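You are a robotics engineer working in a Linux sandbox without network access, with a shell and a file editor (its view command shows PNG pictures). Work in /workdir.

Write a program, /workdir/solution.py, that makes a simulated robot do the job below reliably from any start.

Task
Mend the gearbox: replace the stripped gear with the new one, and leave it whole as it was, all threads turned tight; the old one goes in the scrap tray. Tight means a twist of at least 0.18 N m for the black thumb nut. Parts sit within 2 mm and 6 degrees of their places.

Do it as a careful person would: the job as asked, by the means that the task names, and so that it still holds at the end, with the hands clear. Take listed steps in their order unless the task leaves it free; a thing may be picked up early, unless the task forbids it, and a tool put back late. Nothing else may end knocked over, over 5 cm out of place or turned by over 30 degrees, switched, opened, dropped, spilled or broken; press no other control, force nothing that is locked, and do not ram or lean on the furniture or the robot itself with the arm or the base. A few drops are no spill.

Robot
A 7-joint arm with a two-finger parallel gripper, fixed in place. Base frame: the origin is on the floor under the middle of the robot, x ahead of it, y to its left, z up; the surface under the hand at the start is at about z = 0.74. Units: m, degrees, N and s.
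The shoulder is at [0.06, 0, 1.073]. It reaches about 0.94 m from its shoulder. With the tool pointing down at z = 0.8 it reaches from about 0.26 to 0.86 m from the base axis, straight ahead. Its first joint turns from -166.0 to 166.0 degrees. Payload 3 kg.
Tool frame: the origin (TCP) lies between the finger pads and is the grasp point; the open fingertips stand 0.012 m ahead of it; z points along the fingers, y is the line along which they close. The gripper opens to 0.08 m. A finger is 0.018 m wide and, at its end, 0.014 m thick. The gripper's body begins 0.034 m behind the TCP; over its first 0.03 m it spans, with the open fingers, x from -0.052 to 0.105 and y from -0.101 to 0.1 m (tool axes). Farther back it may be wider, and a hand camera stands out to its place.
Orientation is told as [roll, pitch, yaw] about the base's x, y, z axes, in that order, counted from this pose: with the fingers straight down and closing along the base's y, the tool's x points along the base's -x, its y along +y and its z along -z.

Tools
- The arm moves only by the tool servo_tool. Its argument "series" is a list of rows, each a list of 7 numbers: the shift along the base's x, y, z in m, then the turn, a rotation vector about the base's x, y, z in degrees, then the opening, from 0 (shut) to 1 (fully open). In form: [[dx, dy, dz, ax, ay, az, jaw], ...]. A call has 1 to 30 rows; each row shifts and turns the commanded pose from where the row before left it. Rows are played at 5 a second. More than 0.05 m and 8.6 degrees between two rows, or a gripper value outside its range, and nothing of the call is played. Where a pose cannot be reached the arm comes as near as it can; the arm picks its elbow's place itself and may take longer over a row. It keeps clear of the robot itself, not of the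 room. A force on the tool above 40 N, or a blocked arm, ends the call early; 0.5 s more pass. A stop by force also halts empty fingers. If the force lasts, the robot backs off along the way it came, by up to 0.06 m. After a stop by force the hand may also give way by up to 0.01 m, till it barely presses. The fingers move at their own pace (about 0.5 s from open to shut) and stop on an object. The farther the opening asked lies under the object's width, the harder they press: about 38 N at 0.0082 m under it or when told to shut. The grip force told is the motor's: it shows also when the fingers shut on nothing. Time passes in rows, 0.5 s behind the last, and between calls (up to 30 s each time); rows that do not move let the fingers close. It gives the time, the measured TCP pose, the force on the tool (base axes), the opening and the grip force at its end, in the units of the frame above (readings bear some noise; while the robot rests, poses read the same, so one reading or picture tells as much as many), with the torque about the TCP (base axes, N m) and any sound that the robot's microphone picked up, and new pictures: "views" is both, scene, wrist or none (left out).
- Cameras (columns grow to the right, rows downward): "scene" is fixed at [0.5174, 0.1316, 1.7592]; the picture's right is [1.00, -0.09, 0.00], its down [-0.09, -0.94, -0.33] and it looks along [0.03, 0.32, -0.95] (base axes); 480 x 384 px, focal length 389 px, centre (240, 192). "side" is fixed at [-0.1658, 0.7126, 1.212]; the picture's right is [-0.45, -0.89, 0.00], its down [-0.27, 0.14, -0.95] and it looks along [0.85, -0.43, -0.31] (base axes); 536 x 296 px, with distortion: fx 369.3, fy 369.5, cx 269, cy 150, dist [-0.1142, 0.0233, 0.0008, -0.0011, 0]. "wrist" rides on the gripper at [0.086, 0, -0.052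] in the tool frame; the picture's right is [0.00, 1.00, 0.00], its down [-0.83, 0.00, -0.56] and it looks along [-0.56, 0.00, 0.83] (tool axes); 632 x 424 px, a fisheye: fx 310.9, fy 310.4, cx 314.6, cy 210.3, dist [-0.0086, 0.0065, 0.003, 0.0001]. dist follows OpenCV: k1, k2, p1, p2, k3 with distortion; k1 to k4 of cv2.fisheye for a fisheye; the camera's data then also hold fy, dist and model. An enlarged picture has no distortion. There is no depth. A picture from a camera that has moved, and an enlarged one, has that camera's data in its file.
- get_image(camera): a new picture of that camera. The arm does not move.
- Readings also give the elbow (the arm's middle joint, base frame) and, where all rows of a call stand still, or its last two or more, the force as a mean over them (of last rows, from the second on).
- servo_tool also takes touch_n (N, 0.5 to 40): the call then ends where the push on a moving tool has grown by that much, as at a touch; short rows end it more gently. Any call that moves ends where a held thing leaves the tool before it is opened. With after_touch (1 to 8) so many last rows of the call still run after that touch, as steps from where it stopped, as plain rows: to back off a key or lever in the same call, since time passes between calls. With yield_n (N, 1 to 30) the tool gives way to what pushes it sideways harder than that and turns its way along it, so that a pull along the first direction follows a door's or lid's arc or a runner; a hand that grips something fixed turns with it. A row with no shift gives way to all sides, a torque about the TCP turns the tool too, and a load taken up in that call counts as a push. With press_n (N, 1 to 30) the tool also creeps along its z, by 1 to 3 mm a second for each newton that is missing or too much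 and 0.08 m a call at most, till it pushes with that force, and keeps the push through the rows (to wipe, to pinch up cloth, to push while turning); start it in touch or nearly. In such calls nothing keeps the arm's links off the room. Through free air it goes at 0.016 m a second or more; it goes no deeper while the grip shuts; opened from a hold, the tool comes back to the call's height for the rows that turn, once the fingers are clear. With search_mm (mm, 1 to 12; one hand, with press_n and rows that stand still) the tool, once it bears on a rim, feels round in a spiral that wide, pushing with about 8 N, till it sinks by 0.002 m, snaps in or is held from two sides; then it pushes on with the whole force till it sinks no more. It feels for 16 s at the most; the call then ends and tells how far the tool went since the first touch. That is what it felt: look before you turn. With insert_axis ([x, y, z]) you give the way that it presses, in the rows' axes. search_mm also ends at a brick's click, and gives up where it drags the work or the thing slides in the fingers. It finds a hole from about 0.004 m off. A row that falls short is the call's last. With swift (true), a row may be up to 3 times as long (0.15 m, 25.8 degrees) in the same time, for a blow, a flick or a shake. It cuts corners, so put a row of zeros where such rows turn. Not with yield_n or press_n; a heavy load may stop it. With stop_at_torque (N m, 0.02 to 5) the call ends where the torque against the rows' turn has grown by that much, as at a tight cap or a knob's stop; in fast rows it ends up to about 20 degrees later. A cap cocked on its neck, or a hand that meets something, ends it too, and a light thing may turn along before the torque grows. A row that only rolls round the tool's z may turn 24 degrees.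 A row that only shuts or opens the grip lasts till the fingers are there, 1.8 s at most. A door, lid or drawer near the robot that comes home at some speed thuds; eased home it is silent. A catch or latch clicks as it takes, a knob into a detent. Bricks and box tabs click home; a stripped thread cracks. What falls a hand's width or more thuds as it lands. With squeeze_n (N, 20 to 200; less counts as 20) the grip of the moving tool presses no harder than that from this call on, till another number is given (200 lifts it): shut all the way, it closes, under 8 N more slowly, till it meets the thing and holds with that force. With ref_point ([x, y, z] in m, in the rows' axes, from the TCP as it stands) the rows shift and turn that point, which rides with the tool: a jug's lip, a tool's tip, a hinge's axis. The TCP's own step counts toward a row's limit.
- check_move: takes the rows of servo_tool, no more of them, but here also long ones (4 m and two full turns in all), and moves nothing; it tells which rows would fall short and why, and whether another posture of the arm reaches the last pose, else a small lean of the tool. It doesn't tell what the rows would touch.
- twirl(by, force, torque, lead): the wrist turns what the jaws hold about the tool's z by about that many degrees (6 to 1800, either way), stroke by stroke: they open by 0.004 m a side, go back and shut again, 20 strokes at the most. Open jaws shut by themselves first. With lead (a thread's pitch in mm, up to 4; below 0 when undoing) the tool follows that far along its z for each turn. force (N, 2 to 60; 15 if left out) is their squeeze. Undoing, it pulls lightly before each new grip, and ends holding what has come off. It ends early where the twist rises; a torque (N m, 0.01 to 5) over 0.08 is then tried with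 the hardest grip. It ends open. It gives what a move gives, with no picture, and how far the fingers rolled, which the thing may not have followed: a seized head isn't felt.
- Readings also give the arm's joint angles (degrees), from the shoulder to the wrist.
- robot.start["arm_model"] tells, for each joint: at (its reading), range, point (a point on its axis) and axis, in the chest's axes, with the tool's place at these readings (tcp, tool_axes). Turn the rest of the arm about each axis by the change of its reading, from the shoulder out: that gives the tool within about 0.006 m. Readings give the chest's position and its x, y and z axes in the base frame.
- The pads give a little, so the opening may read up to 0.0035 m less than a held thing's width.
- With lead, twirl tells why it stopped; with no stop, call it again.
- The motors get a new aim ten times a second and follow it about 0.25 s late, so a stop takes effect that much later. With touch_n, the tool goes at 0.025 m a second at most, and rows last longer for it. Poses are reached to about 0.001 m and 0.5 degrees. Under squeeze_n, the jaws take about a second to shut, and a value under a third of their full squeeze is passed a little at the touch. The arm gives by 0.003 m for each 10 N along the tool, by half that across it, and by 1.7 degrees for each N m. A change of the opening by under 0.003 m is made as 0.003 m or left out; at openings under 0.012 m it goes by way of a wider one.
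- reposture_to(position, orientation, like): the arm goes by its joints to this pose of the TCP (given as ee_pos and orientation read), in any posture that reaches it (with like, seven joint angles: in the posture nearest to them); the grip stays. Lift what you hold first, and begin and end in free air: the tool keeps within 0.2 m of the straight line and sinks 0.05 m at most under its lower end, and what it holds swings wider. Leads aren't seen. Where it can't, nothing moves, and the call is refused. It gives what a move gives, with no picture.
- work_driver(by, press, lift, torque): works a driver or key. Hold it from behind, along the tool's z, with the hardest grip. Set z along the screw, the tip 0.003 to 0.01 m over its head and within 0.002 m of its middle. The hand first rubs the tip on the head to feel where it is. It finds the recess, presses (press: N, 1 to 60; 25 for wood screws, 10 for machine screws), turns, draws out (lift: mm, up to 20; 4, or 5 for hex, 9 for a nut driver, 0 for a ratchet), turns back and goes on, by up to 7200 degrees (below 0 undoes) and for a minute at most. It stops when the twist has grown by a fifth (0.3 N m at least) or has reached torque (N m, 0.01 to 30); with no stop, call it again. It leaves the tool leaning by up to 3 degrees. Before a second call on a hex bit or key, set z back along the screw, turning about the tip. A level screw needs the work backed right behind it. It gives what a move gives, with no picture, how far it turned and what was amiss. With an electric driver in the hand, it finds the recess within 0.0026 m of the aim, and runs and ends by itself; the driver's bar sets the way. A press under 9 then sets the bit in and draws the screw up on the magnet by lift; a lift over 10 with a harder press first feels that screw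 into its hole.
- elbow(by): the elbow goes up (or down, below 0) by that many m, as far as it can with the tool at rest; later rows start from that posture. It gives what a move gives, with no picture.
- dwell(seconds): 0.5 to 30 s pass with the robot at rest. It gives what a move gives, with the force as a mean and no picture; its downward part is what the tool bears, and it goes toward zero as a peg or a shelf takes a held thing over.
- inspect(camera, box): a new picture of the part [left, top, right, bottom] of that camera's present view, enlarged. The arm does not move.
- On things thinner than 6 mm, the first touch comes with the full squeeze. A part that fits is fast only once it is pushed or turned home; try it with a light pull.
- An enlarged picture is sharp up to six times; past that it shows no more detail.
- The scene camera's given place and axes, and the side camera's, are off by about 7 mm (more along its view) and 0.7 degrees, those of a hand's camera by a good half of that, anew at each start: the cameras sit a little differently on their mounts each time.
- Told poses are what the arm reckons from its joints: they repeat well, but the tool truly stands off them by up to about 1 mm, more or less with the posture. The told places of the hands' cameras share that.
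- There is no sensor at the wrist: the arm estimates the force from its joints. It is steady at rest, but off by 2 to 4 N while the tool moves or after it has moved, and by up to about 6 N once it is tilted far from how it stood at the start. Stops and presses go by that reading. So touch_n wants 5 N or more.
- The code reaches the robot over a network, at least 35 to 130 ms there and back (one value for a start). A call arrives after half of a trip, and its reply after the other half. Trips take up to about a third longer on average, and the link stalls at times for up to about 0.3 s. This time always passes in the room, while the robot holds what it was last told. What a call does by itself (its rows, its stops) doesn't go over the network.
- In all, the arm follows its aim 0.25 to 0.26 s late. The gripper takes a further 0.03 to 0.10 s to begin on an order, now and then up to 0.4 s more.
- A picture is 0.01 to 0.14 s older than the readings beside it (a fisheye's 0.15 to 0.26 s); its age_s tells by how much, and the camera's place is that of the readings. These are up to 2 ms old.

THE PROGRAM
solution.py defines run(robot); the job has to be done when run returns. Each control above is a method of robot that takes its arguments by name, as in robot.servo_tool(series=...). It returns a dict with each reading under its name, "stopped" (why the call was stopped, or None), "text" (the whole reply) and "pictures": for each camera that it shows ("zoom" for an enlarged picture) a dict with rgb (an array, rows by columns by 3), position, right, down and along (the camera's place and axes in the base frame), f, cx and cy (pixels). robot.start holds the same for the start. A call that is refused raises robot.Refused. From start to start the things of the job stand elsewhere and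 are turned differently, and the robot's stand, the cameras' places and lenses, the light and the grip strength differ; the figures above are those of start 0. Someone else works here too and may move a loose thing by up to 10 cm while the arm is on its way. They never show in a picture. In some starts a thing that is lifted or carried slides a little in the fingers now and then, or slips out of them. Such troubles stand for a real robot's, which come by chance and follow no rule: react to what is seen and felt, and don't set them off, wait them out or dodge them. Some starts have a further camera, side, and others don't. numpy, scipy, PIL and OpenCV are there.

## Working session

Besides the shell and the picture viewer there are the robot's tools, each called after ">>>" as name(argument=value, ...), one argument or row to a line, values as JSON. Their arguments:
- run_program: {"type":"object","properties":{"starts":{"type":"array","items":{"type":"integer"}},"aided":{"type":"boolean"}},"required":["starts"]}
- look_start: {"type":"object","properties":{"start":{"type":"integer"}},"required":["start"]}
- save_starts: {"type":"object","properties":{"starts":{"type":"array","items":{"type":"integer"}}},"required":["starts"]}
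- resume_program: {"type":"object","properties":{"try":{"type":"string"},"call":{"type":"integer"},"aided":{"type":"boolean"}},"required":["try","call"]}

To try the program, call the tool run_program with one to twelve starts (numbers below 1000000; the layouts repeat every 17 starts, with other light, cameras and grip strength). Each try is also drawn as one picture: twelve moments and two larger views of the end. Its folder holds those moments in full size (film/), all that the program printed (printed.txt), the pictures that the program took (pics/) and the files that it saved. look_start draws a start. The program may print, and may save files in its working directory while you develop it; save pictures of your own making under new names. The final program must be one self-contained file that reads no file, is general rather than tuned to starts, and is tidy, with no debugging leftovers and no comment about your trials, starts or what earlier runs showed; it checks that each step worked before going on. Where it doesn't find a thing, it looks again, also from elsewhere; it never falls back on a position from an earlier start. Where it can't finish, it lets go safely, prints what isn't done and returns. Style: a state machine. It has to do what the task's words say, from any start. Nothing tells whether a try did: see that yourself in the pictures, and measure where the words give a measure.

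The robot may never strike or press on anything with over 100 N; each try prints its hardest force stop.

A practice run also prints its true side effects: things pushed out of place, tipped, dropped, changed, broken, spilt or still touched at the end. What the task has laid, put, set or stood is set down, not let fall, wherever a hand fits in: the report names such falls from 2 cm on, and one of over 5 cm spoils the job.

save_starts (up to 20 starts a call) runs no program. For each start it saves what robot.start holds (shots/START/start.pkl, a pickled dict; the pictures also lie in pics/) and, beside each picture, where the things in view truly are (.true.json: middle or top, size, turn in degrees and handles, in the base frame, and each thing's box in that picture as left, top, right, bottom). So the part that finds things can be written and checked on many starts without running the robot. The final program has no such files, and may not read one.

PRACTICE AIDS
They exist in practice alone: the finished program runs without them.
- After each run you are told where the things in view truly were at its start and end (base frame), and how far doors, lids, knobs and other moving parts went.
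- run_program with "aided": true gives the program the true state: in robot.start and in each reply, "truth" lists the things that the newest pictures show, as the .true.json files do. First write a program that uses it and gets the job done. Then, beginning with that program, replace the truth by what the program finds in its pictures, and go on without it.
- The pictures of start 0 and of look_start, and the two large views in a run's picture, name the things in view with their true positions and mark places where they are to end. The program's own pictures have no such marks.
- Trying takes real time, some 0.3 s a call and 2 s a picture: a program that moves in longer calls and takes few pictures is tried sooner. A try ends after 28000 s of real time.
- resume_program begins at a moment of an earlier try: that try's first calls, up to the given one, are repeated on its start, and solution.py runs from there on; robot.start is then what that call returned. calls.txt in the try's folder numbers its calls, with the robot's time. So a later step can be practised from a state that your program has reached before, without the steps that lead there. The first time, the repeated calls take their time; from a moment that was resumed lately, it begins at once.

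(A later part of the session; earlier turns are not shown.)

>>> run_program(
  starts=[174,177,206,14],
)

```text
start 174: the program ran to its end; ended at 13 s after 20 calls; force stops 0; side effects: none; picture: runs/019_start174/film.png
truly, at the start (base frame, m): new gear middle [0.228, 0.612, 0.75], turned 149.0 degrees; double gear middle [0.158, 0.74, 0.774], turned 0.0 degrees; input pinion middle [0.124, 0.74, 0.774], turned 0.0 degrees; gearbox top plate middle [0.163, 0.74, 0.794], turned 0.0 degrees; black thumb nut middle [0.095, 0.74, 0.805], turned 0.0 degrees; black thumb nut middle [0.231, 0.74, 0.805], turned 0.0 degrees; stripped gear middle [0.192, 0.74, 0.77], turned 0.0 degrees; scrap tray top [0.347, 0.81, 0.744], turned 0.0 degrees; long side board middle [-0.148, 0.635, 0.761], turned 0.0 degrees; long side board middle [-0.148, 0.679, 0.761], turned 0.0 degrees
truly, at the end (base frame, m): new gear middle [0.228, 0.612, 0.75], turned 149.0 degrees; double gear middle [0.158, 0.74, 0.774], turned 0.0 degrees; input pinion middle [0.124, 0.74, 0.774], turned 0.0 degrees; gearbox top plate middle [0.163, 0.74, 0.794], turned 0.0 degrees; black thumb nut middle [0.095, 0.74, 0.805], turned 0.0 degrees; black thumb nut middle [0.231, 0.74, 0.805], turned 0.0 degrees; stripped gear middle [0.192, 0.74, 0.77], turned 0.0 degrees; scrap tray top [0.347, 0.81, 0.744], turned 0.0 degrees; long side board middle [-0.148, 0.635, 0.761], turned 0.0 degrees; long side board middle [-0.148, 0.679, 0.761], turned 0.0 degrees; mudguard middle [-0.153, 0.735, 0.756], turned 0.0 degrees; mudguard middle [-0.153, 0.793, 0.756], turned 0.0 degrees
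start [-0.17  0.37  1.06] 0 [ 53 -40  60 137  37  70  92] [-0.1  -0.09  1.34]
  refused
would fall short: row 2 (row 2: the arm would meet the robot's body; short by 0.33 m and 0.0 degrees; another posture of the arm reaches the last pose)
moved [-0.08  0.47  1.04] 0 [  8 -79  71 126  69  99  58] [-0.25  0.03  1.16]
elbow [-0.08  0.47  1.04] 0 [  8 -79  71 126  69  99  59] [-0.25  0.03  1.16]
  refused
the arm fell short of its aim
moved [0.02 0.49 1.04] 0 [ -8 -86  68 124  74 106  45] [-0.24  0.12  1.12]
elbow [0.02 0.49 1.04] 0 [ -8 -86  68 125  74 105  45] [-0.24  0.12  1.12]
  refused
the arm fell short of its aim
moved [0.03 0.49 1.04] 0 [ -8 -86  68 125  74 105  45] [-0.24  0.12  1.12]
elbow [0.03 0.49 1.04] 0 [ -8 -86  68 125  74 105  45] [-0.24  0.12  1.12]
  refused
the arm fell short of its aim
moved [0.03 0.49 1.04] 0 [ -8 -86  68 125  74 105  44] [-0.24  0.12  1.12]
elbow [0.03 0.49 1.04] 0 [ -8 -86  68 125  74 105  44] [-0.24  0.12  1.12]
  refused
the arm fell short of its aim
moved [0.03 0.49 1.04] 0 [ -8 -86  68 125  74 105  44] [-0.24  0.12  1.12]
elbow [0.03 0.49 1.04] 0 [ -8 -86  68 125  74 105  44] [-0.24  0.12  1.12]
  refused
the arm fell short of its aim
moved [0.03 0.49 1.04] 0 [ -8 -86  68 125  74 105  44] [-0.24  0.12  1.12]
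elbow [0.03 0.49 1.04] 0 [ -8 -86  68 125  74 105  44] [-0.24  0.12  1.12]
  refused

start 177: the program ran to its end; ended at 13 s after 20 calls; force stops 0; side effects: none; picture: runs/019_start177/film.png
truly, at the start (base frame, m): new gear middle [0.194, 0.573, 0.75], turned -95.0 degrees; double gear middle [0.058, 0.69, 0.774], turned 0.0 degrees; input pinion middle [0.024, 0.69, 0.774], turned 0.0 degrees; gearbox top plate middle [0.063, 0.69, 0.794], turned 0.0 degrees; black thumb nut middle [-0.005, 0.69, 0.805], turned 0.0 degrees; black thumb nut middle [0.131, 0.69, 0.805], turned 0.0 degrees; stripped gear middle [0.092, 0.69, 0.77], turned 0.0 degrees; scrap tray top [0.247, 0.76, 0.744], turned 0.0 degrees; long side board middle [-0.248, 0.585, 0.761], turned 0.0 degrees; long side board middle [-0.248, 0.629, 0.761], turned 0.0 degrees
truly, at the end (base frame, m): new gear middle [0.194, 0.573, 0.75], turned -95.0 degrees; double gear middle [0.058, 0.69, 0.774], turned 0.0 degrees; input pinion middle [0.024, 0.69, 0.774], turned 0.0 degrees; gearbox top plate middle [0.063, 0.69, 0.794], turned 0.0 degrees; black thumb nut middle [-0.005, 0.69, 0.805], turned 0.0 degrees; black thumb nut middle [0.131, 0.69, 0.805], turned 0.0 degrees; stripped gear middle [0.092, 0.69, 0.77], turned 0.0 degrees; scrap tray top [0.247, 0.76, 0.744], turned 0.0 degrees; long side board middle [-0.248, 0.585, 0.761], turned 0.0 degrees; long side board middle [-0.248, 0.629, 0.761], turned 0.0 degrees; mudguard middle [-0.253, 0.685, 0.756], turned 0.0 degrees
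start [-0.19  0.36  1.1 ] 0 [ 54 -43  59 132  37  77  94] [-0.11 -0.11  1.33]
  refused
would fall short: row 2 (row 2: the arm would meet the robot's body; short by 0.305 m and 0.0 degrees; another posture of the arm reaches the last pose)
moved [-0.11  0.46  1.04] 0 [ 12 -75  72 126  67  96  63] [-0.25  0.01  1.18]
elbow [-0.11  0.46  1.04] 0 [ 13 -75  72 126  67  96  63] [-0.25  0.01  1.18]
  refused
moved [0.02 0.5  1.04] 0 [ -7 -84  70 124  73 104  46] [-0.24  0.12  1.14]
elbow [0.02 0.5  1.04] 0 [ -7 -84  70 124  73 104  46] [-0.24  0.11  1.14]
  refused
the arm fell short of its aim
moved [0.02 0.5  1.04] 0 [ -7 -84  70 124  73 103  46] [-0.24  0.12  1.14]
elbow [0.02 0.5  1.04] 0 [ -7 -84  70 124  73 103  46] [-0.24  0.12  1.14]
  refused
the arm fell short of its aim
moved [0.02 0.5  1.04] 0 [ -7 -84  70 124  73 103  46] [-0.24  0.12  1.14]
elbow [0.02 0.5  1.04] 0 [ -7 -84  70 124  73 103  46] [-0.24  0.12  1.14]
  refused
the arm fell short of its aim
moved [0.02 0.5  1.04] 0 [ -7 -84  70 124  73 103  46] [-0.24  0.12  1.14]
elbow [0.02 0.5  1.04] 0 [ -7 -84  70 124  73 103  46] [-0.24  0.12  1.14]
  refused
the arm fell short of its aim
moved [0.02 0.5  1.04] 0 [ -7 -84  70 124  73 103  46] [-0.24  0.12  1.14]
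elbow [0.02 0.5  1.04] 0 [ -7 -84  70 124  73 103  46] [-0.24  0.12  1.14]
  refused

start 206: the program ran to its end; ended at 14 s after 20 calls; force stops 0; side effects: none; picture: runs/019_start206/film.png
truly, at the start (base frame, m): new gear middle [0.165, 0.524, 0.75], turned 72.0 degrees; double gear middle [0.108, 0.64, 0.774], turned 0.0 degrees; input pinion middle [0.074, 0.64, 0.774], turned 0.0 degrees; gearbox top plate middle [0.113, 0.64, 0.794], turned 0.0 degrees; black thumb nut middle [0.045, 0.64, 0.805], turned 0.0 degrees; black thumb nut middle [0.181, 0.64, 0.805], turned 0.0 degrees; stripped gear middle [0.142, 0.64, 0.77], turned 0.0 degrees; scrap tray top [0.298, 0.71, 0.744], turned 0.0 degrees; long side board middle [-0.198, 0.535, 0.761], turned 0.0 degrees; long side board middle [-0.198, 0.579, 0.761], turned 0.0 degrees; mudguard middle [-0.203, 0.635, 0.756], turned 0.0 degrees
truly, at the end (base frame, m): new gear middle [0.165, 0.524, 0.75], turned 72.0 degrees; double gear middle [0.108, 0.64, 0.774], turned 0.0 degrees; input pinion middle [0.074, 0.64, 0.774], turned 0.0 degrees; gearbox top plate middle [0.113, 0.64, 0.794], turned 0.0 degrees; black thumb nut middle [0.045, 0.64, 0.805], turned 0.0 degrees; black thumb nut middle [0.181, 0.64, 0.805], turned 0.0 degrees; stripped gear middle [0.142, 0.64, 0.77], turned 0.0 degrees; scrap tray top [0.298, 0.71, 0.744], turned 0.0 degrees; long side board middle [-0.198, 0.535, 0.761], turned 0.0 degrees; long side board middle [-0.198, 0.579, 0.761], turned 0.0 degrees; mudguard middle [-0.203, 0.635, 0.756], turned 0.0 degrees; mudguard middle [-0.203, 0.693, 0.756], turned 0.0 degrees; canopy hoop middle [-0.071, 0.795, 0.763], turned 0.0 degrees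; canopy hoop middle [-0.115, 0.795, 0.763], turned 0.0 degrees; short end board middle [-0.212, 0.747, 0.756], turned 90.0 degrees
start [-0.18  0.37  1.08] 0 [ 53 -43  60 134  38  74  93] [-0.11 -0.1   1.33]
  refused
would fall short: row 2 (row 2: the arm would meet the robot's body; short by 0.317 m and 0.0 degrees; another posture of the arm reaches the last pose)
moved [-0.1   0.46  1.04] 0 [ 11 -77  71 126  68  97  62] [-0.25  0.02  1.17]
elbow [-0.1   0.46  1.04] 0 [ 11 -77  71 126  68  97  62] [-0.25  0.02  1.17]
  refused
the arm fell short of its aim
moved [0.02 0.5  1.04] 0 [ -8 -85  69 124  74 104  46] [-0.24  0.12  1.13]
elbow [0.02 0.5  1.04] 0 [ -8 -85  69 124  74 104  46] [-0.24  0.12  1.13]
  refused
the arm fell short of its aim
moved [0.02 0.5  1.04] 0 [ -8 -85  69 124  74 104  45] [-0.24  0.12  1.13]
elbow [0.02 0.5  1.04] 0 [ -8 -85  69 124  74 104  45] [-0.24  0.12  1.13]
  refused
the arm fell short of its aim
moved [0.02 0.5  1.04] 0 [ -8 -85  69 124  74 104  45] [-0.24  0.12  1.13]
elbow [0.02 0.5  1.04] 0 [ -8 -85  69 124  74 104  45] [-0.24  0.12  1.13]
  refused
the arm fell short of its aim
moved [0.02 0.5  1.04] 0 [ -8 -85  69 124  74 104  45] [-0.24  0.12  1.13]
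elbow [0.02 0.5  1.04] 0 [ -8 -85  69 124  74 104  45] [-0.24  0.12  1.13]
  refused
the arm fell short of its aim
moved [0.02 0.5  1.04] 0 [ -8 -85  69 124  74 104  45] [-0.24  0.12  1.13]
elbow [0.02 0.5  1.04] 0 [ -8 -85  69 124  74 104  45] [-0.24  0.12  1.13]
  refused

start 14: the program ran to its end; ended at 4 s after 1 calls; force stops 0; side effects: none; picture: runs/019_start14/film.png
truly, at the start (base frame, m): new gear middle [0.366, 0.707, 0.75], turned -23.0 degrees; double gear middle [0.208, 0.74, 0.774], turned 0.0 degrees; input pinion middle [0.174, 0.74, 0.774], turned 0.0 degrees; gearbox top plate middle [0.213, 0.74, 0.794], turned 0.0 degrees; black thumb nut middle [0.145, 0.74, 0.805], turned 0.0 degrees; black thumb nut middle [0.281, 0.74, 0.805], turned 0.0 degrees; stripped gear middle [0.242, 0.74, 0.77], turned 0.0 degrees; scrap tray top [0.397, 0.81, 0.744], turned 0.0 degrees; long side board middle [-0.098, 0.635, 0.761], turned 0.0 degrees; long side board middle [-0.098, 0.679, 0.761], turned 0.0 degrees; mudguard middle [-0.103, 0.735, 0.756], turned 0.0 degrees; mudguard middle [-0.103, 0.793, 0.756], turned 0.0 degrees
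truly, at the end (base frame, m): new gear middle [0.366, 0.707, 0.75], turned -23.0 degrees; double gear middle [0.208, 0.74, 0.774], turned 0.0 degrees; input pinion middle [0.174, 0.74, 0.774], turned 0.0 degrees; gearbox top plate middle [0.213, 0.74, 0.794], turned 0.0 degrees; black thumb nut middle [0.145, 0.74, 0.805], turned 0.0 degrees; black thumb nut middle [0.281, 0.74, 0.805], turned 0.0 degrees; stripped gear middle [0.242, 0.74, 0.77], turned 0.0 degrees; scrap tray top [0.397, 0.81, 0.744], turned 0.0 degrees; long side board middle [-0.098, 0.635, 0.761], turned 0.0 degrees; long side board middle [-0.098, 0.679, 0.761], turned 0.0 degrees; mudguard middle [-0.103, 0.735, 0.756], turned 0.0 degrees
start [-0.11  0.46  1.05] 0 [ 63 -12  46 130  10  58 103] [0.   0.02 1.39]
  ok [0.1  0.47 1.04] -225 [ 79 -10   6 135   1  55 -51] [0.06 0.03 1.4 ]
```

```bash
cd /workdir && ls && wc -l src/* && cat build.sh && cat src/50_arm.py
```

```text
__pycache__
build.sh
dev.py
e1.py
ev.sh
explib.py
lib.py
log.txt
mont.py
old
pics
pr.sh
runs
shots
show.py
solution.py
src
st.py
start0
sub.py
tmp
  112 src/00_head.py
   59 src/10_view.py
  139 src/20_shapes.py
  163 src/30_fit.py
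  151 src/40_bench.py
  261 src/50_arm.py
  117 src/55_parts.py
  109 src/56_site.py
  222 src/57_hand.py
  119 src/58_sight.py
  415 src/60_job.py
   64 src/90_dev.py
 1931 total
cd /workdir; if [ "$1" = final ]; then cat src/[0-8]*.py > solution.py; else cat src/*.py > solution.py; fi; python3 -m py_compile solution.py


# ---------------------------------------------------------------------------------- the arm

DOWN = np.diag([-1.0, 1.0, -1.0])       # the tool's axes with the fingers straight down
FULL_OPENING = 0.08
FINGERTIP = 0.012
WRIST_REACH = 0.705                     # shoulder to wrist, with the elbow still a little bent
ROLL_MIDDLE, ROLL_SWING = -50.0, 135.0  # the used part of the last joint's range
READY_JOINTS = (-10.0, 0.0, 135.0, 0.0, 55.0, ROLL_MIDDLE)      # from the second on: elbow up, tool down


class Trouble(Exception):
    """A step did not work out as it should."""


def tool_pose(position, yaw, lean=0.0):
    """The tool turned by `yaw`, its fingers leaning by `lean` towards the camera's side."""
    return Pose(position, turn([0, 0, yaw]) @ turn([0, lean, 0]) @ DOWN)


def tool_yaw(pose):
    return bearing(pose.axes[:, 1]) - 90.0


def block(xs, ys, z):
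    """Points spread over a level rectangle."""
    spans = [np.linspace(low, high, int(np.ceil((high - low) / 0.008)) + 1) for low, high in (xs, ys)]
    return grid(EAST, spans[0], NORTH, spans[1]) + z * UP


# The sides of the hand that face the work, in the tool's frame.
FINGER = np.concatenate([block((-0.009, 0.009), (0.0, 0.014), z) for z in (FINGERTIP, 0.0)]
                        + [block((-0.01, 0.01), (0.014, 0.027), -0.012)])
HAND_BODY = np.concatenate([
    block((-0.022, 0.022), (-0.103, 0.103), -0.034), block((-0.03, 0.03), (-0.103, 0.103), -0.1),
    block((0.07, 0.108), (-0.015, 0.015), -0.044), block((0.02, 0.07), (-0.008, 0.008), -0.06),
    block((-0.053, -0.028), (-0.035, 0.035), -0.04), block((-0.065, 0.065), (-0.08, 0.08), -0.115)[::3]])
WRIST_UNDERSIDE = block((-0.06, 0.06), (-0.06, 0.06), -0.06)[::3]


def finger_points(opening):
    finger = FINGER + opening / 2 * NORTH
    return np.concatenate([finger, finger * [1, -1, 1]])


def quantised(values, step=1e-4):
    """Rows rounded as the robot rounds them, without losing any of their sum."""
    totals = np.round(np.cumsum(values, 0) / step) * step
    return np.diff(totals, axis=0, prepend=0.0)


class Arm:
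    """Moves the tool, keeps track of where it was told to be, and takes the pictures."""

    def __init__(self, robot):
        self.robot = robot
        self.reading = robot.start
        self.model = robot.start["arm_model"]
        self.chest = Pose(robot.start["chest position"], np.transpose(robot.start["chest axes"]))
        self.shoulder = self.chest(self.model["point"][0])
        self.aim = self.tool
        self.jaw = min(FULL_OPENING, self.opening)
        self.wrist_view = View(robot.start["pictures"]["wrist"])
        self.camera_seat = self.tool.inverse() @ self.wrist_view.told
        self.mount = np.zeros(6)

    # readings and geometry

    @property
    def tool(self):
        axes = Rotation.from_euler("xyz", self.reading["orientation"], degrees=True).as_matrix()
        return Pose(self.reading["ee_pos"], axes @ DOWN)

    @property
    def opening(self):
        return self.reading["opening"]

    @property
    def force(self):
        return np.array(self.reading.get("mean force") or self.reading["wrist_force"], float)

    @property
    def roll(self):
        return self.roll_at(self.aim, self.reading["joint angles"][6])

    def azimuth(self, position):
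        return bearing(np.subtract(position, self.shoulder))

    def distance(self, points):
        return np.linalg.norm((points - self.shoulder)[..., :2], axis=-1)

    def roll_at(self, pose, near=ROLL_MIDDLE):
        """About where the last joint stands with the tool at this pose."""
        return near + wrap(self.azimuth(pose.origin) - tool_yaw(pose) - near)

    def yaws_at(self, point):
        return self.azimuth(point) - ROLL_MIDDLE - steps(ROLL_SWING - 15.0, 15.0)

    def wrist_at(self, pose):
        fingers = pose.axes[:, 2]
        flange = pose.origin - 0.207 * fingers - self.shoulder
        return self.shoulder + flange - 0.088 * unit(flange - (flange @ fingers) * fingers)

    def overreach(self, pose):
        return max(0.0, float(np.linalg.norm(self.wrist_at(pose) - self.shoulder)) - WRIST_REACH)

    def underside(self, pose, opening):
        """Points on the fingers, the hand and the wrist; the last two are kept further from things."""
        return np.concatenate([pose(finger_points(opening)), pose(HAND_BODY) - 0.008 * UP,
                               self.wrist_at(pose) + WRIST_UNDERSIDE])

    def tool_for(self, joints):
        pose = Pose(self.model["tcp"], np.transpose(self.model["tool_axes"]))
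        for k in reversed(range(7)):
            point = np.array(self.model["point"][k])
            axes = turn(unit(np.array(self.model["axis"][k])) * (joints[k] - self.model["at"][k]))
            pose = Pose(point - axes @ point, axes) @ pose
        return self.chest @ pose

    # moving

    def call(self, name, **arguments):
        self.reading = getattr(self.robot, name)(**arguments)
        return self.reading

    def play(self, rows, **options):
        """Plays rows of shift, turn and opening in metres; tells why they were stopped, if they were."""
        rows = np.array(rows, float)
        rows[:, :3] = quantised(rows[:, :3])
        for first in range(0, len(rows), 30):
            part = rows[first:first + 30]
            series = np.column_stack([part[:, :6], np.clip(part[:, 6] / FULL_OPENING, 0, 1)])
            reply = self.call("servo_tool", series=series.tolist(), views="none", **options)
            self.jaw = part[-1, 6]
            if reply["stopped"]:
                self.aim = self.tool
                return reply["stopped"]
            if "out of reach" in reply["text"]:
                self.aim = self.tool
                raise Trouble("the arm fell short of its aim")
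            for row in part:
                self.aim = Pose(self.aim.origin + row[:3], turn(row[3:6]) @ self.aim.axes)
        return None

    def play_freely(self, rows, **options):
        stopped = self.play(rows, **options)
        if stopped:
            raise Trouble(f"the arm was {stopped}")

    def still(self, count=1, jaw=None):
        return [[0, 0, 0, 0, 0, 0, self.jaw if jaw is None else jaw]] * count

    def line_to(self, goal, count):
        """Poses from the aim to the goal, the last joint turning inside its range."""
        start = self.aim
        spin = wrap(self.azimuth(goal.origin) - self.azimuth(start.origin)) - (self.roll_at(goal) - self.roll)
        spun = Pose(axes=turn([0, 0, spin]) @ start.axes)
        rest = spun.axes.T @ spun.twist_to(goal)
        count = max(count, int(np.ceil((abs(spin) + np.linalg.norm(rest)) / 8.0)), 1)
        return [Pose(start.origin + part * (goal.origin - start.origin),
                     turn([0, 0, part * spin]) @ start.axes @ turn(part * rest))
                for part in np.arange(1, count + 1) / count]

    def follow(self, poses, rest=0, jaw=None):
        jaw = self.jaw if jaw is None else jaw
        rows = [[*(pose.origin - last.origin), *last.twist_to(pose), jaw] for last, pose in zip([self.aim] + poses, poses)]
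        self.play_freely(rows + self.still(rest, jaw))

    def move(self, goal, step=0.03, rest=0, jaw=None):
        """A straight move through free air."""
        self.follow(self.line_to(goal, int(np.ceil(np.linalg.norm(goal.origin - self.aim.origin) / step))), rest, jaw)

    def rise(self, height, step=0.01, rest=0, jaw=None):
        count = max(1, int(np.ceil(abs(height) / step)))
        self.follow([self.aim.shifted(height * k / count * UP) for k in range(1, count + 1)], rest, jaw)

    def settle(self, goal, tolerance=0.5 * MM):
        """Takes out what the tool still lacks of a pose that it was sent to."""
        for _ in range(2):
            lack, twist = goal.origin - self.tool.origin, self.tool.twist_to(goal)
            if np.hypot(*lack[:2]) < tolerance and np.linalg.norm(twist) < 0.8:
                break
            if np.linalg.norm(lack) > 0.02 or np.linalg.norm(twist) > 8.0:
                self.aim = self.tool
                raise Trouble("the tool did not get where it was sent")
            self.play_freely([[*0.8 * lack, *0.6 * twist, self.jaw]] + self.still())

    def feel_down(self, depth, push=6.0):
        """Sinks slowly; tells whether something was touched on the way."""
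        count = max(1, int(np.ceil(depth / (2.5 * MM))))
        return bool(self.play([[0, 0, -depth / count, 0, 0, 0, self.jaw]] * count, touch_n=push))

    def open(self, width):
        self.play(self.still(1, width))

    def shut(self, squeeze):
        self.play(self.still(1, 0.0), squeeze_n=squeeze)

    def roll_rows(self, angle, rise=0.0):
        """Rows that turn the tool about its own axis, anticlockwise as seen from above."""
        count = max(1, int(np.ceil(abs(angle) / 23.9)))
        upward = -self.aim.axes[:, 2]
        return [[*upward * rise / count, *upward * angle / count, self.jaw]] * count

    def regrip(self, width, angle):
        """Opens, turns back and shuts again."""
        turning = [row[:6] + [width] for row in self.roll_rows(angle)]
        self.play_freely(self.still(1, width) + turning + self.still(1, width) + self.still(1, 0.0))

    def lift_elbow(self):
        """The elbow wanders sideways as the wrist turns; this brings it back on top."""
        side = heading(self.azimuth(self.tool.origin) + 90.0)
        if abs((self.reading["elbow"] - self.shoulder) @ side) > 0.04:
            self.call("elbow", by=0.15)

    def take_posture(self, azimuth):
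        """Goes to the ready posture, high over the bench; by stages where there is no way in one go."""
        if self.aim.origin[2] < BENCH_HEIGHT + 0.22:
            self.rise(BENCH_HEIGHT + 0.24 - self.aim.origin[2], step=0.03)
        goal, share = np.array([azimuth, *READY_JOINTS]), 1.0
        for _ in range(24):
            joints = share * goal + (1 - share) * np.array(self.reading["joint angles"])
            pose = self.tool_for(joints)
            pose.origin[2] = max(pose.origin[2], BENCH_HEIGHT + 0.25)
            angles = Rotation.from_matrix(pose.axes @ DOWN).as_euler("xyz", degrees=True)
            try:
                self.call("reposture_to", position=pose.origin.tolist(), orientation=angles.tolist(), like=joints.tolist())
            except self.robot.Refused:
                share /= 2
                continue
            self.aim = self.tool
            if share == 1.0:
                return
            share = 1.0
        raise Trouble("the arm finds no way into its working posture")

    # looking

    def finger_screens(self):
        offset = self.opening / MM / 2
        return [(self.tool, Prism(1.0, low, high, y=side * (offset + out + 7), stretch=(8.5, 6.0)))
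                for side in (-1, 1) for low, high, out in [(-7.0, 12.5, 0), (-34.0, -7.0, 9)]]

    def view(self, name, picture):
        return View(picture, self.mount if name == "wrist" else np.zeros(6))

    def picture(self, name):
        return self.view(name, self.robot.get_image(camera=name)["pictures"][name])

    def enlarged(self, name, view, camera, point, radius):
        """The surroundings of a point, enlarged from the camera that took `view` and now stands at `camera`."""
        size = np.array(view.rgb.shape[1::-1])
        half = view.lens["f"] * np.arctan2(radius, np.linalg.norm(point - camera.origin))
        half = int(np.clip(half, size[0] / 12 + 1, size[1] / 2))
        u, v = (int(c) for c in np.clip(view.project(point, camera), half, size - half))
        reply = self.robot.inspect(camera=name, box=[u - half, v - half, u + half, v + half])
        return self.view(name, reply["pictures"]["zoom"])

    def close_up(self, point, radius):
        return self.enlarged("wrist", self.wrist_view, (self.tool @ self.camera_seat).moved(self.mount), point, radius)
```

```bash
cd /workdir && cat src/00_head.py src/55_parts.py src/56_site.py src/90_dev.py; cat solution.py | head -80
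```

```text
"""Mend the gearbox: take it apart, scrap the stripped gear, build it up with the new one.

Lengths are in metres and angles in degrees, in the robot's base frame unless said otherwise.
"""
from dataclasses import dataclass, field, replace
from itertools import permutations, product

import cv2
import numpy as np
from scipy import ndimage
from scipy.spatial.transform import Rotation

MM = 0.001
EAST, NORTH, UP = np.eye(3)


# ---------------------------------------------------------------------------------- geometry

def turn(vector):
    """Matrix of a rotation vector in degrees."""
    return Rotation.from_rotvec(np.asarray(vector, float), degrees=True).as_matrix()


def wrap(angle):
    return (angle + 180.0) % 360.0 - 180.0


def unit(vector):
    return vector / (np.linalg.norm(vector, axis=-1, keepdims=True) + 1e-12)


def heading(angle):
    return np.array([np.cos(np.radians(angle)), np.sin(np.radians(angle)), 0.0])


def bearing(vector):
    return float(np.degrees(np.arctan2(vector[1], vector[0])))


def apart(a, b):
    """Distance between two points as seen from above."""
    return float(np.hypot(a[0] - b[0], a[1] - b[1]))


def steps(reach, step):
    """Evenly spaced numbers that reach equally far below and above zero."""
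    count = int(round(reach / step))
    return np.arange(-count, count + 1) * step


def grid(first, along_first, second, along_second):
    """Shifts on a grid spanned by two directions."""
    return (np.multiply.outer(along_first, first)[:, None] + np.multiply.outer(along_second, second)).reshape(-1, 3)


def level_shifts(reach, step):
    return grid(EAST, steps(reach, step), NORTH, steps(reach, step))


def length_along(corners):
    return np.append(0.0, np.cumsum(np.linalg.norm(np.diff(corners, axis=0), axis=1) + 1e-9))


def spread_along(corners, count):
    """Evenly spaced points on the line through the corners, the last of them at its end."""
    lengths = length_along(corners)
    wanted = np.linspace(0.0, lengths[-1], count + 1)[1:]
    return np.column_stack([np.interp(wanted, lengths, values) for values in np.transpose(corners)])


class Pose:
    """A rigid frame: its origin, and its axes as columns."""

    def __init__(self, origin=(0, 0, 0), axes=np.eye(3)):
        self.origin = np.array(origin, float)
        self.axes = np.array(axes, float)

    @classmethod
    def level(cls, origin, yaw=0.0):
        return cls(origin, turn([0, 0, yaw]))

    def __call__(self, points):
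        return np.asarray(points, float) @ self.axes.T + self.origin

    def __matmul__(self, other):
        return Pose(self(other.origin), self.axes @ other.axes)

    def inverse(self):
        return Pose(-self.axes.T @ self.origin, self.axes.T)

    def local(self, points):
        return (np.asarray(points, float) - self.origin) @ self.axes

    def moved(self, step):
        """This frame after a shift and a turn (six numbers) in its own axes."""
        return self @ Pose(step[:3], turn(step[3:]))

    def shifted(self, vector):
        return Pose(self.origin + vector, self.axes)

    def twist_to(self, other):
        """The rotation vector that turns this frame into the other."""
        return Rotation.from_matrix(other.axes @ self.axes.T).as_rotvec(degrees=True)

    @property
    def yaw(self):
        return bearing(self.axes[:, 0])

    @property
    def tilt(self):
        return float(np.degrees(np.arccos(np.clip(self.axes[2, 2], -1, 1))))


# ---------------------------------------------------------------------------------- the parts

SEATED, HELD, LOOSE, SCRAPPED = "on the gearbox", "in the hand", "on the bench", "in the tray"
ASTRAY, LOST = "lying astray", "not found"
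PITCH, THREAD_LENGTH = 1.0 * MM, 6.0 * MM


def is_yellow(red, yellow, bright):
    return (yellow > 0.25) & (red > -0.08) & (red < 0.3)


def is_orange(red, yellow, bright):
    return (yellow > 0.22) & (red > 0.3)


def is_red(red, yellow, bright):
    return (yellow < 0.22) & (red > 0.35)


def is_blue(red, yellow, bright):
    return (yellow < -0.35) & (red < -0.25)


def is_dark(red, yellow, bright):
    return (yellow < 0.0) & (yellow > -0.45) & (np.abs(red + 0.1) < 0.2) & ((bright < -0.6) | (yellow < -0.17))


def is_beige(red, yellow, bright):
    return (yellow < -0.04) & (yellow > -0.3) & (red < 0.0) & (bright > -0.6)


@dataclass(eq=False)
class Part:
    name: str
    shape: Shape
    bulk: Prism                     # the room it takes up
    colour: object                  # tells its tints from others
    width: float = 0.0              # where the fingers take it
    grip_height: float = 0.0        # the tool's height over its underside
    seat_at: tuple = (0.0, 0.0)     # along the plate and over the plate's underside, in mm
    pin_top: float = 0.0            # the top of what it is put on, in mm over the plate's underside
    place: str = SEATED
    pose: Pose = None
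    seat: Pose = None
    unscrewed: float = 0.0          # for a nut: how far its thread is undone, as a length
    tight: bool = True

    @property
    def is_round(self):
        return not any(self.bulk.stretch)

    @property
    def size(self):
        return tuple(2 * (self.bulk.radius + stretch) * MM for stretch in self.bulk.stretch)

    @property
    def centre(self):
        return self.shape.height / 2 * UP

    @property
    def middle(self):
        return self.pose(self.centre)

    @property
    def hull(self):
        solids = self.shape.smooth.solids
        return np.concatenate([body.rim(z, 5.0)[:, 0] for body in solids for z in (body.low, body.high)]) * MM

    @property
    def core(self):
        """Points well inside the part."""
        body = max(self.shape.solids, key=lambda solid: solid.radius)
        return replace(body, radius=0.65 * body.radius).rim((body.low + body.high) / 2, 12.0)[:, 0] * MM

    @property
    def bodies(self):
        """Upright bodies, as (pose, prism), that take up the room of the part as it lies."""
        if self.shape is TRAY:
            return [(self.pose, body) for body in [TRAY_FLOOR, *TRAY_WALLS]]
        if self.pose.tilt < 8.0:
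            return [(self.pose, body) for body in self.shape.smooth.solids]
        heights = (self.pose(self.hull)[:, 2] - self.middle[2]) / MM
        return [(Pose.level(self.middle, self.pose.yaw), replace(self.bulk, low=heights.min(), high=heights.max()))]

    def holds(self, points):
        """Which of the points lie inside the part."""
        local = self.pose.local(points) / MM
        return np.any([(body.gap(local) < 0) & (body.low < local[..., 2]) & (local[..., 2] < body.high)
                       for body in self.shape.solids], 0)

    def toppled(self, pose):
        """How far from upright the part is at a pose; some parts stand as well on their heads."""
        return min(pose.tilt, 180.0 - pose.tilt) if self.shape in (SPACER, PLATE) else pose.tilt

    def ways_to_lie(self, yaw):
        """Poses on a level floor, with the middle over the origin."""
        if self.is_round:
            tilts = np.arange(0.0, 91.0 if self.shape is SPACER else 181.0, 15.0)
            turns = [turn(tilt * heading(side)) for tilt in tilts
                     for side in np.linspace(0, 360, max(1, round(24 * np.sin(np.radians(tilt)))), endpoint=False)]
        else:
            turns = [turn([0, 0, yaw + half + skew]) @ turn([0, slope, 0]) @ turn([roll, 0, 0])
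                     for half, skew, slope, roll in product((0, 180), steps(10, 2.5), steps(28, 7), steps(40, 20))]
        return [Pose([*-(axes @ self.centre)[:2], -(self.hull @ axes[2]).min()], axes) for axes in turns]


def make_parts():
    nuts = [Part(f"{side} thumb nut", NUT, Prism(13.0, 0.0, 14.0), is_dark, 0.0255, 0.0145, (x, 8.0), STUD_TOP)
            for side, x in zip(("left", "right"), STUDS)]
    plate = Part("top plate", PLATE, PLATE_BODY, is_red, 0.034, 0.0135, (0.0, 0.0), STUD_TOP)
    double = Part("double gear", DOUBLE, Prism(23.0, 0.0, 29.0), is_dark, 0.0155, 0.029, (DOUBLE_SHAFT, -30.0), SHAFT_TOP)
    spacer = Part("spacer", SPACER, Prism(7.0, 0.0, 9.0), is_blue, 0.0135, 0.0135, (OUTPUT_SHAFT, -10.0), SHAFT_TOP)
    old, new = (Part(name, GEAR, Prism(26.0, 0.0, 20.0), colour, 0.0155, 0.022, (OUTPUT_SHAFT, -30.0), SHAFT_TOP, place)
                for name, colour, place in [("stripped gear", is_beige, SEATED), ("new gear", is_yellow, LOST)])
    tray = Part("scrap tray", TRAY, TRAY_BODY, is_orange, place=LOST)
    return nuts, plate, double, spacer, old, new, tray


# ---------------------------------------------------------------------------------- the workplace

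class Workplace:
    """What is known of the gearbox, of the bench round it and of the things on both."""

    def __init__(self):
        self.nuts, self.plate, self.double, self.spacer, self.old, self.new, self.tray = make_parts()
        self.things = [*self.nuts, self.plate, self.double, self.spacer, self.old, self.new, self.tray]
        self.box = self.bench = None
        self.chart = self.clutter = self.furniture = None

    def set_gearbox(self, box):
        self.box, self.bench = box, box.shifted(-PLATE_SEAT * UP)
        for part in self.things:
            part.pose = part.seat = box @ Pose([part.seat_at[0] * MM, 0, part.seat_at[1] * MM])

    def others(self, part):
        """The other things whose places are known."""
        return [thing for thing in self.things if thing is not part and thing.place not in (HELD, LOST)]

    def terrain(self, without=None):
        bodies = [(self.box, body) for body in [BOARD, BASE, *LIPS, *UPRIGHTS]]
        return Terrain(self.chart, self.clutter, bodies + [body for thing in self.others(without) for body in thing.bodies])

    def screens(self, part):
        """What may stand between a camera and a part."""
        return [(self.box, body) for body in UPRIGHTS] + [
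            (other.pose, body) for other in self.others(part) if other.place == SEATED for body in other.shape.solids]

    # reading a chart

    def enter(self, chart):
        self.chart = chart
        self.locate()
        known = [self.covered([(thing.pose, thing.bulk)], 0.008) for thing in self.things if thing.place == LOOSE]
        self.clutter = chart.clutter(np.any([self.gearbox_cells(BOARD)] + known, 0))
        if self.furniture is None:
            self.furniture = ndimage.binary_dilation(self.clutter > 0, iterations=3)

    def covered(self, bodies, margin):
        return np.any([self.chart.covered(pose, body, margin) for pose, body in bodies], 0)

    def gearbox_cells(self, *more):
        return self.covered([(self.box, body) for body in [*SUPERSTRUCTURE, *more]], 0.005)

    def patches(self, thing):
        """Patches of a thing's colour, with how ill their size fits it if it stands upright."""
        ignored = np.zeros_like(self.chart.seen)
        if thing.colour in (is_dark, is_beige):
            ignored = self.gearbox_cells() | self.furniture
        return [(pose, max(abs(side - size) / (0.008 + 0.2 * size) for side, size in zip(sides, thing.size)))
                for pose, *sides in self.chart.patches(thing.colour, thing.shape.height / 2, ignored)]

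    def locate(self):
        """Gives each thing on the bench the patch of its colour and size nearest to where it was."""
        sought = [thing for thing in self.things if thing.place == LOOSE
                  or (thing.place == LOST and (thing is self.tray or self.furniture is None))]
        pairs = [(apart(pose.origin, thing.pose.origin) + 0.05 * misfit, thing, pose)
                 for thing in sought for pose, misfit in self.patches(thing) if misfit < 1.3]
        for thing in sought:
            thing.place = LOST
        for _, thing, pose in sorted(pairs, key=lambda pair: pair[0]):
            taken = any(other.place == LOOSE and other.colour == thing.colour and apart(other.pose.origin, pose.origin) < 0.01
                        for other in sought)
            if thing.place == LOST and not taken:
                if thing is self.tray and self.old.place == SCRAPPED:
                    self.old.pose = self.old.pose.shifted(pose.origin - thing.pose.origin)
                thing.place, thing.pose = LOOSE, pose

    def likely_spots(self, part):
        """Where to look for a missing part: at patches of its colour, then where a chart would not show it."""
        last = part.pose.origin
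        alike = [other.middle for other in self.others(part) if other.colour == part.colour]
        patches = [pose for pose, misfit in self.patches(part) if misfit < 4.0
                   and all(apart(pose.origin, middle) > 0.012 for middle in alike)]
        patches.sort(key=lambda pose: apart(pose.origin, last))
        hidden = [self.bench @ Pose([x, y, 0]) for x, y in product((-0.07, 0.0, 0.07), (-0.022, 0.022))]
        hidden.sort(key=lambda pose: apart(pose.origin, last))
        return patches[:3] + [Pose.level([*last[:2], self.bench.origin[2]], part.pose.yaw)] + hidden

    def take_note(self, part, pose):
        """Tells from its pose where a part has got to."""
        part.pose = pose
        middle, height = part.middle, self.bench.local(pose(part.hull))[:, 2].min()
        self.clutter[self.covered(part.bodies, 0.014) & ~self.furniture] = 0.0
        level = part.toppled(pose) < 8.0
        raised = middle[2] - part.seat(part.centre)[2]
        on_pin = level and apart(middle, part.seat.origin) < 3.0 * MM
        if on_pin and part in self.nuts and 2.5 * MM < raised < THREAD_LENGTH + 3.0 * MM:
            part.place, part.tight, part.unscrewed = SEATED, False, min(raised, THREAD_LENGTH)
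            part.pose = part.seat.shifted(part.unscrewed * UP)
        elif on_pin and abs(raised) <= 2.5 * MM and (part.is_round or abs(wrap(pose.yaw - part.seat.yaw)) < 5.0):
            part.place, part.pose, part.unscrewed = SEATED, part.seat, 0.0
        elif part is self.old and self.in_tray(middle):
            part.place = SCRAPPED
        elif level and height < 2.5 * MM and self.terrain(without=part).room_at(middle) > part.size[1] / 2:
            part.place, part.pose = LOOSE, Pose.level([*middle[:2], self.bench.origin[2]], pose.yaw)
        else:
            part.place = ASTRAY

    def in_tray(self, point):
        local = self.tray.pose.local(point) / MM
        return self.tray.place == LOOSE and TRAY_BODY.gap(local) < -15.0 and local[2] < TRAY_BODY.high + 4.0

    def bar(self, spot, radius=0.02):
        """Notes that something unknown stands at a spot."""
        self.clutter[np.linalg.norm(self.chart.points - spot, axis=-1) < radius] = 0.03

# ---- development only
import pickle as _pickle, time as _time
np.set_printoptions(suppress=True, linewidth=200, precision=4)
_log = open('log.txt' if '__file__' in globals() and __file__.endswith('solution.py') else '/dev/null', 'w', buffering=1)
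def lp(*a): print(*a, file=_log)
_state = dict(held=None, drops=0)
INJECT, MOST_DROPS, SEED = 0.0, 4, 0
def note(*a):
    if a[0] == 'PICK': _state['held'] = a[1]
    if a[0] == 'DROP': _state['held'] = None
    if a[0] == 'STATE': _state['state'] = a[1]
    lp('   #', *[round(x, 3) if isinstance(x, float) else x for x in a])
_truth = [None]
class Logged:
    def __init__(s, r):
        s._r = r; s.start = r.start; s.Refused = r.Refused; s.n = 0; s.opening = 0.08; s.rng = np.random.default_rng(int(abs(sum(r.start['joint angles'])) * 1000) + SEED)
    def __getattr__(s, name):
        def f(**k):
            slip = False
            if INJECT and name == 'servo_tool' and _state['held'] and 'touch_n' not in k and _state['drops'] < MOST_DROPS:
                rows = np.array(k['series']); moving = np.flatnonzero(np.linalg.norm(rows[:, :3], axis=1) > 0.003)
                hit = moving[s.rng.random(len(moving)) < INJECT]
                if len(hit):
                    slip = True; _state['drops'] += 1
                    rows = rows[:min(hit[0] + 2, 29)]; rows[min(hit[0], len(rows) - 1):, 6] = min(1.0, s.opening / 0.08 + 0.3)
                    k = dict(k, series=rows.tolist())
            try:
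                r = getattr(s._r, name)(**k)
                if slip:
                    s._r.servo_tool(series=[[0, 0, 0.03, 0, 0, 0, rows[-1, 6]]] * 1, views='none')
                    r = dict(s._r.servo_tool(series=[[0, 0, 0, 0, 0, 0, 0]], views='none'))
                    r['stopped'] = 'stopped in row 1: the held thing left the tool (injected)'; r['text'] += '\n' + r['stopped']
                s.opening = r.get('opening', s.opening)
            except s.Refused as e:
                lp('REFUSED', name, k, e); raise
            s.n += 1
            if r.get('truth'): _truth[:] = [r['truth']]
            o = {a: b for a, b in k.items() if a not in ('series', 'views')}
            if 'series' in k: o['n'] = len(k['series'])
            if 'ee_pos' in r:
                j = r['joint angles']
                extra = [l for l in r['text'].split('\n') if not l.startswith(('clock', 'ee_pos', 'orientation', 'wrist_force', 'mean force', 'moment', 'opening', 'grasp_force', 'joint angles', 'elbow', 'chest', 'stops so far', 'joints allow'))]
                lp(s.n, name[:5], o, r['clock'], r['ee_pos'], r['orientation'], 'F', r.get('mean force') or r['wrist_force'], 'Mz', r['moment'][2], 'w', r['opening'], r['grasp_force'], 'j', int(j[0]), int(j[2]), int(j[6]), 'e%.2f' % r['elbow'][2], ' | '.join(extra).replace('the force on the tool changed by as much as was asked; the commanded pose now lies on the row', 'TOUCH@').split('@')[0][:200])
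            else: lp(s.n, name, o)
            return r
        return f
_run = run
def run(robot):
    _run(Logged(robot))
_dumps = [0]
def dump(kind, **k):
    _dumps[0] += 1
    def plain(x):
        if isinstance(x, Pose): return ('Pose', x.origin, x.axes)
        if isinstance(x, Prism): return ('Prism', x.radius, x.low, x.high, x.x, x.y, x.stretch)
        if isinstance(x, Fit): return ('Fit', plain(x.pose), x.quality)
        if isinstance(x, View): return ('View', x.lens, cv2.imencode('.png', x.rgb)[1], plain(x.camera))
        if isinstance(x, Chart): return ('Chart', plain(x.frame), x.tints.astype(np.float16), x.seen)
        if isinstance(x, (list, tuple)): return [plain(y) for y in x]
        return x
    k['truth'] = _truth[0]
    lp('   @ dump', _dumps[0], kind)
    with open('d%03d_%s.pkl' % (_dumps[0], kind), 'wb') as f: _pickle.dump({a: plain(b) for a, b in k.items()}, f)
"""Mend the gearbox: take it apart, scrap the stripped gear, build it up with the new one.

Lengths are in metres and angles in degrees, in the robot's base frame unless said otherwise.
"""
from dataclasses import dataclass, field, replace
from itertools import permutations, product

import cv2
import numpy as np
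from scipy import ndimage
from scipy.spatial.transform import Rotation

MM = 0.001
EAST, NORTH, UP = np.eye(3)


# ---------------------------------------------------------------------------------- geometry

def turn(vector):
    """Matrix of a rotation vector in degrees."""
    return Rotation.from_rotvec(np.asarray(vector, float), degrees=True).as_matrix()


def wrap(angle):
    return (angle + 180.0) % 360.0 - 180.0


def unit(vector):
    return vector / (np.linalg.norm(vector, axis=-1, keepdims=True) + 1e-12)


def heading(angle):
    return np.array([np.cos(np.radians(angle)), np.sin(np.radians(angle)), 0.0])


def bearing(vector):
    return float(np.degrees(np.arctan2(vector[1], vector[0])))


def apart(a, b):
    """Distance between two points as seen from above."""
    return float(np.hypot(a[0] - b[0], a[1] - b[1]))


def steps(reach, step):
    """Evenly spaced numbers that reach equally far below and above zero."""
    count = int(round(reach / step))
    return np.arange(-count, count + 1) * step


def grid(first, along_first, second, along_second):
    """Shifts on a grid spanned by two directions."""
    return (np.multiply.outer(along_first, first)[:, None] + np.multiply.outer(along_second, second)).reshape(-1, 3)


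def level_shifts(reach, step):
    return grid(EAST, steps(reach, step), NORTH, steps(reach, step))


def length_along(corners):
    return np.append(0.0, np.cumsum(np.linalg.norm(np.diff(corners, axis=0), axis=1) + 1e-9))


def spread_along(corners, count):
    """Evenly spaced points on the line through the corners, the last of them at its end."""
    lengths = length_along(corners)
    wanted = np.linspace(0.0, lengths[-1], count + 1)[1:]
    return np.column_stack([np.interp(wanted, lengths, values) for values in np.transpose(corners)])


class Pose:
    """A rigid frame: its origin, and its axes as columns."""

    def __init__(self, origin=(0, 0, 0), axes=np.eye(3)):
        self.origin = np.array(origin, float)
        self.axes = np.array(axes, float)

    @classmethod
    def level(cls, origin, yaw=0.0):
        return cls(origin, turn([0, 0, yaw]))
```

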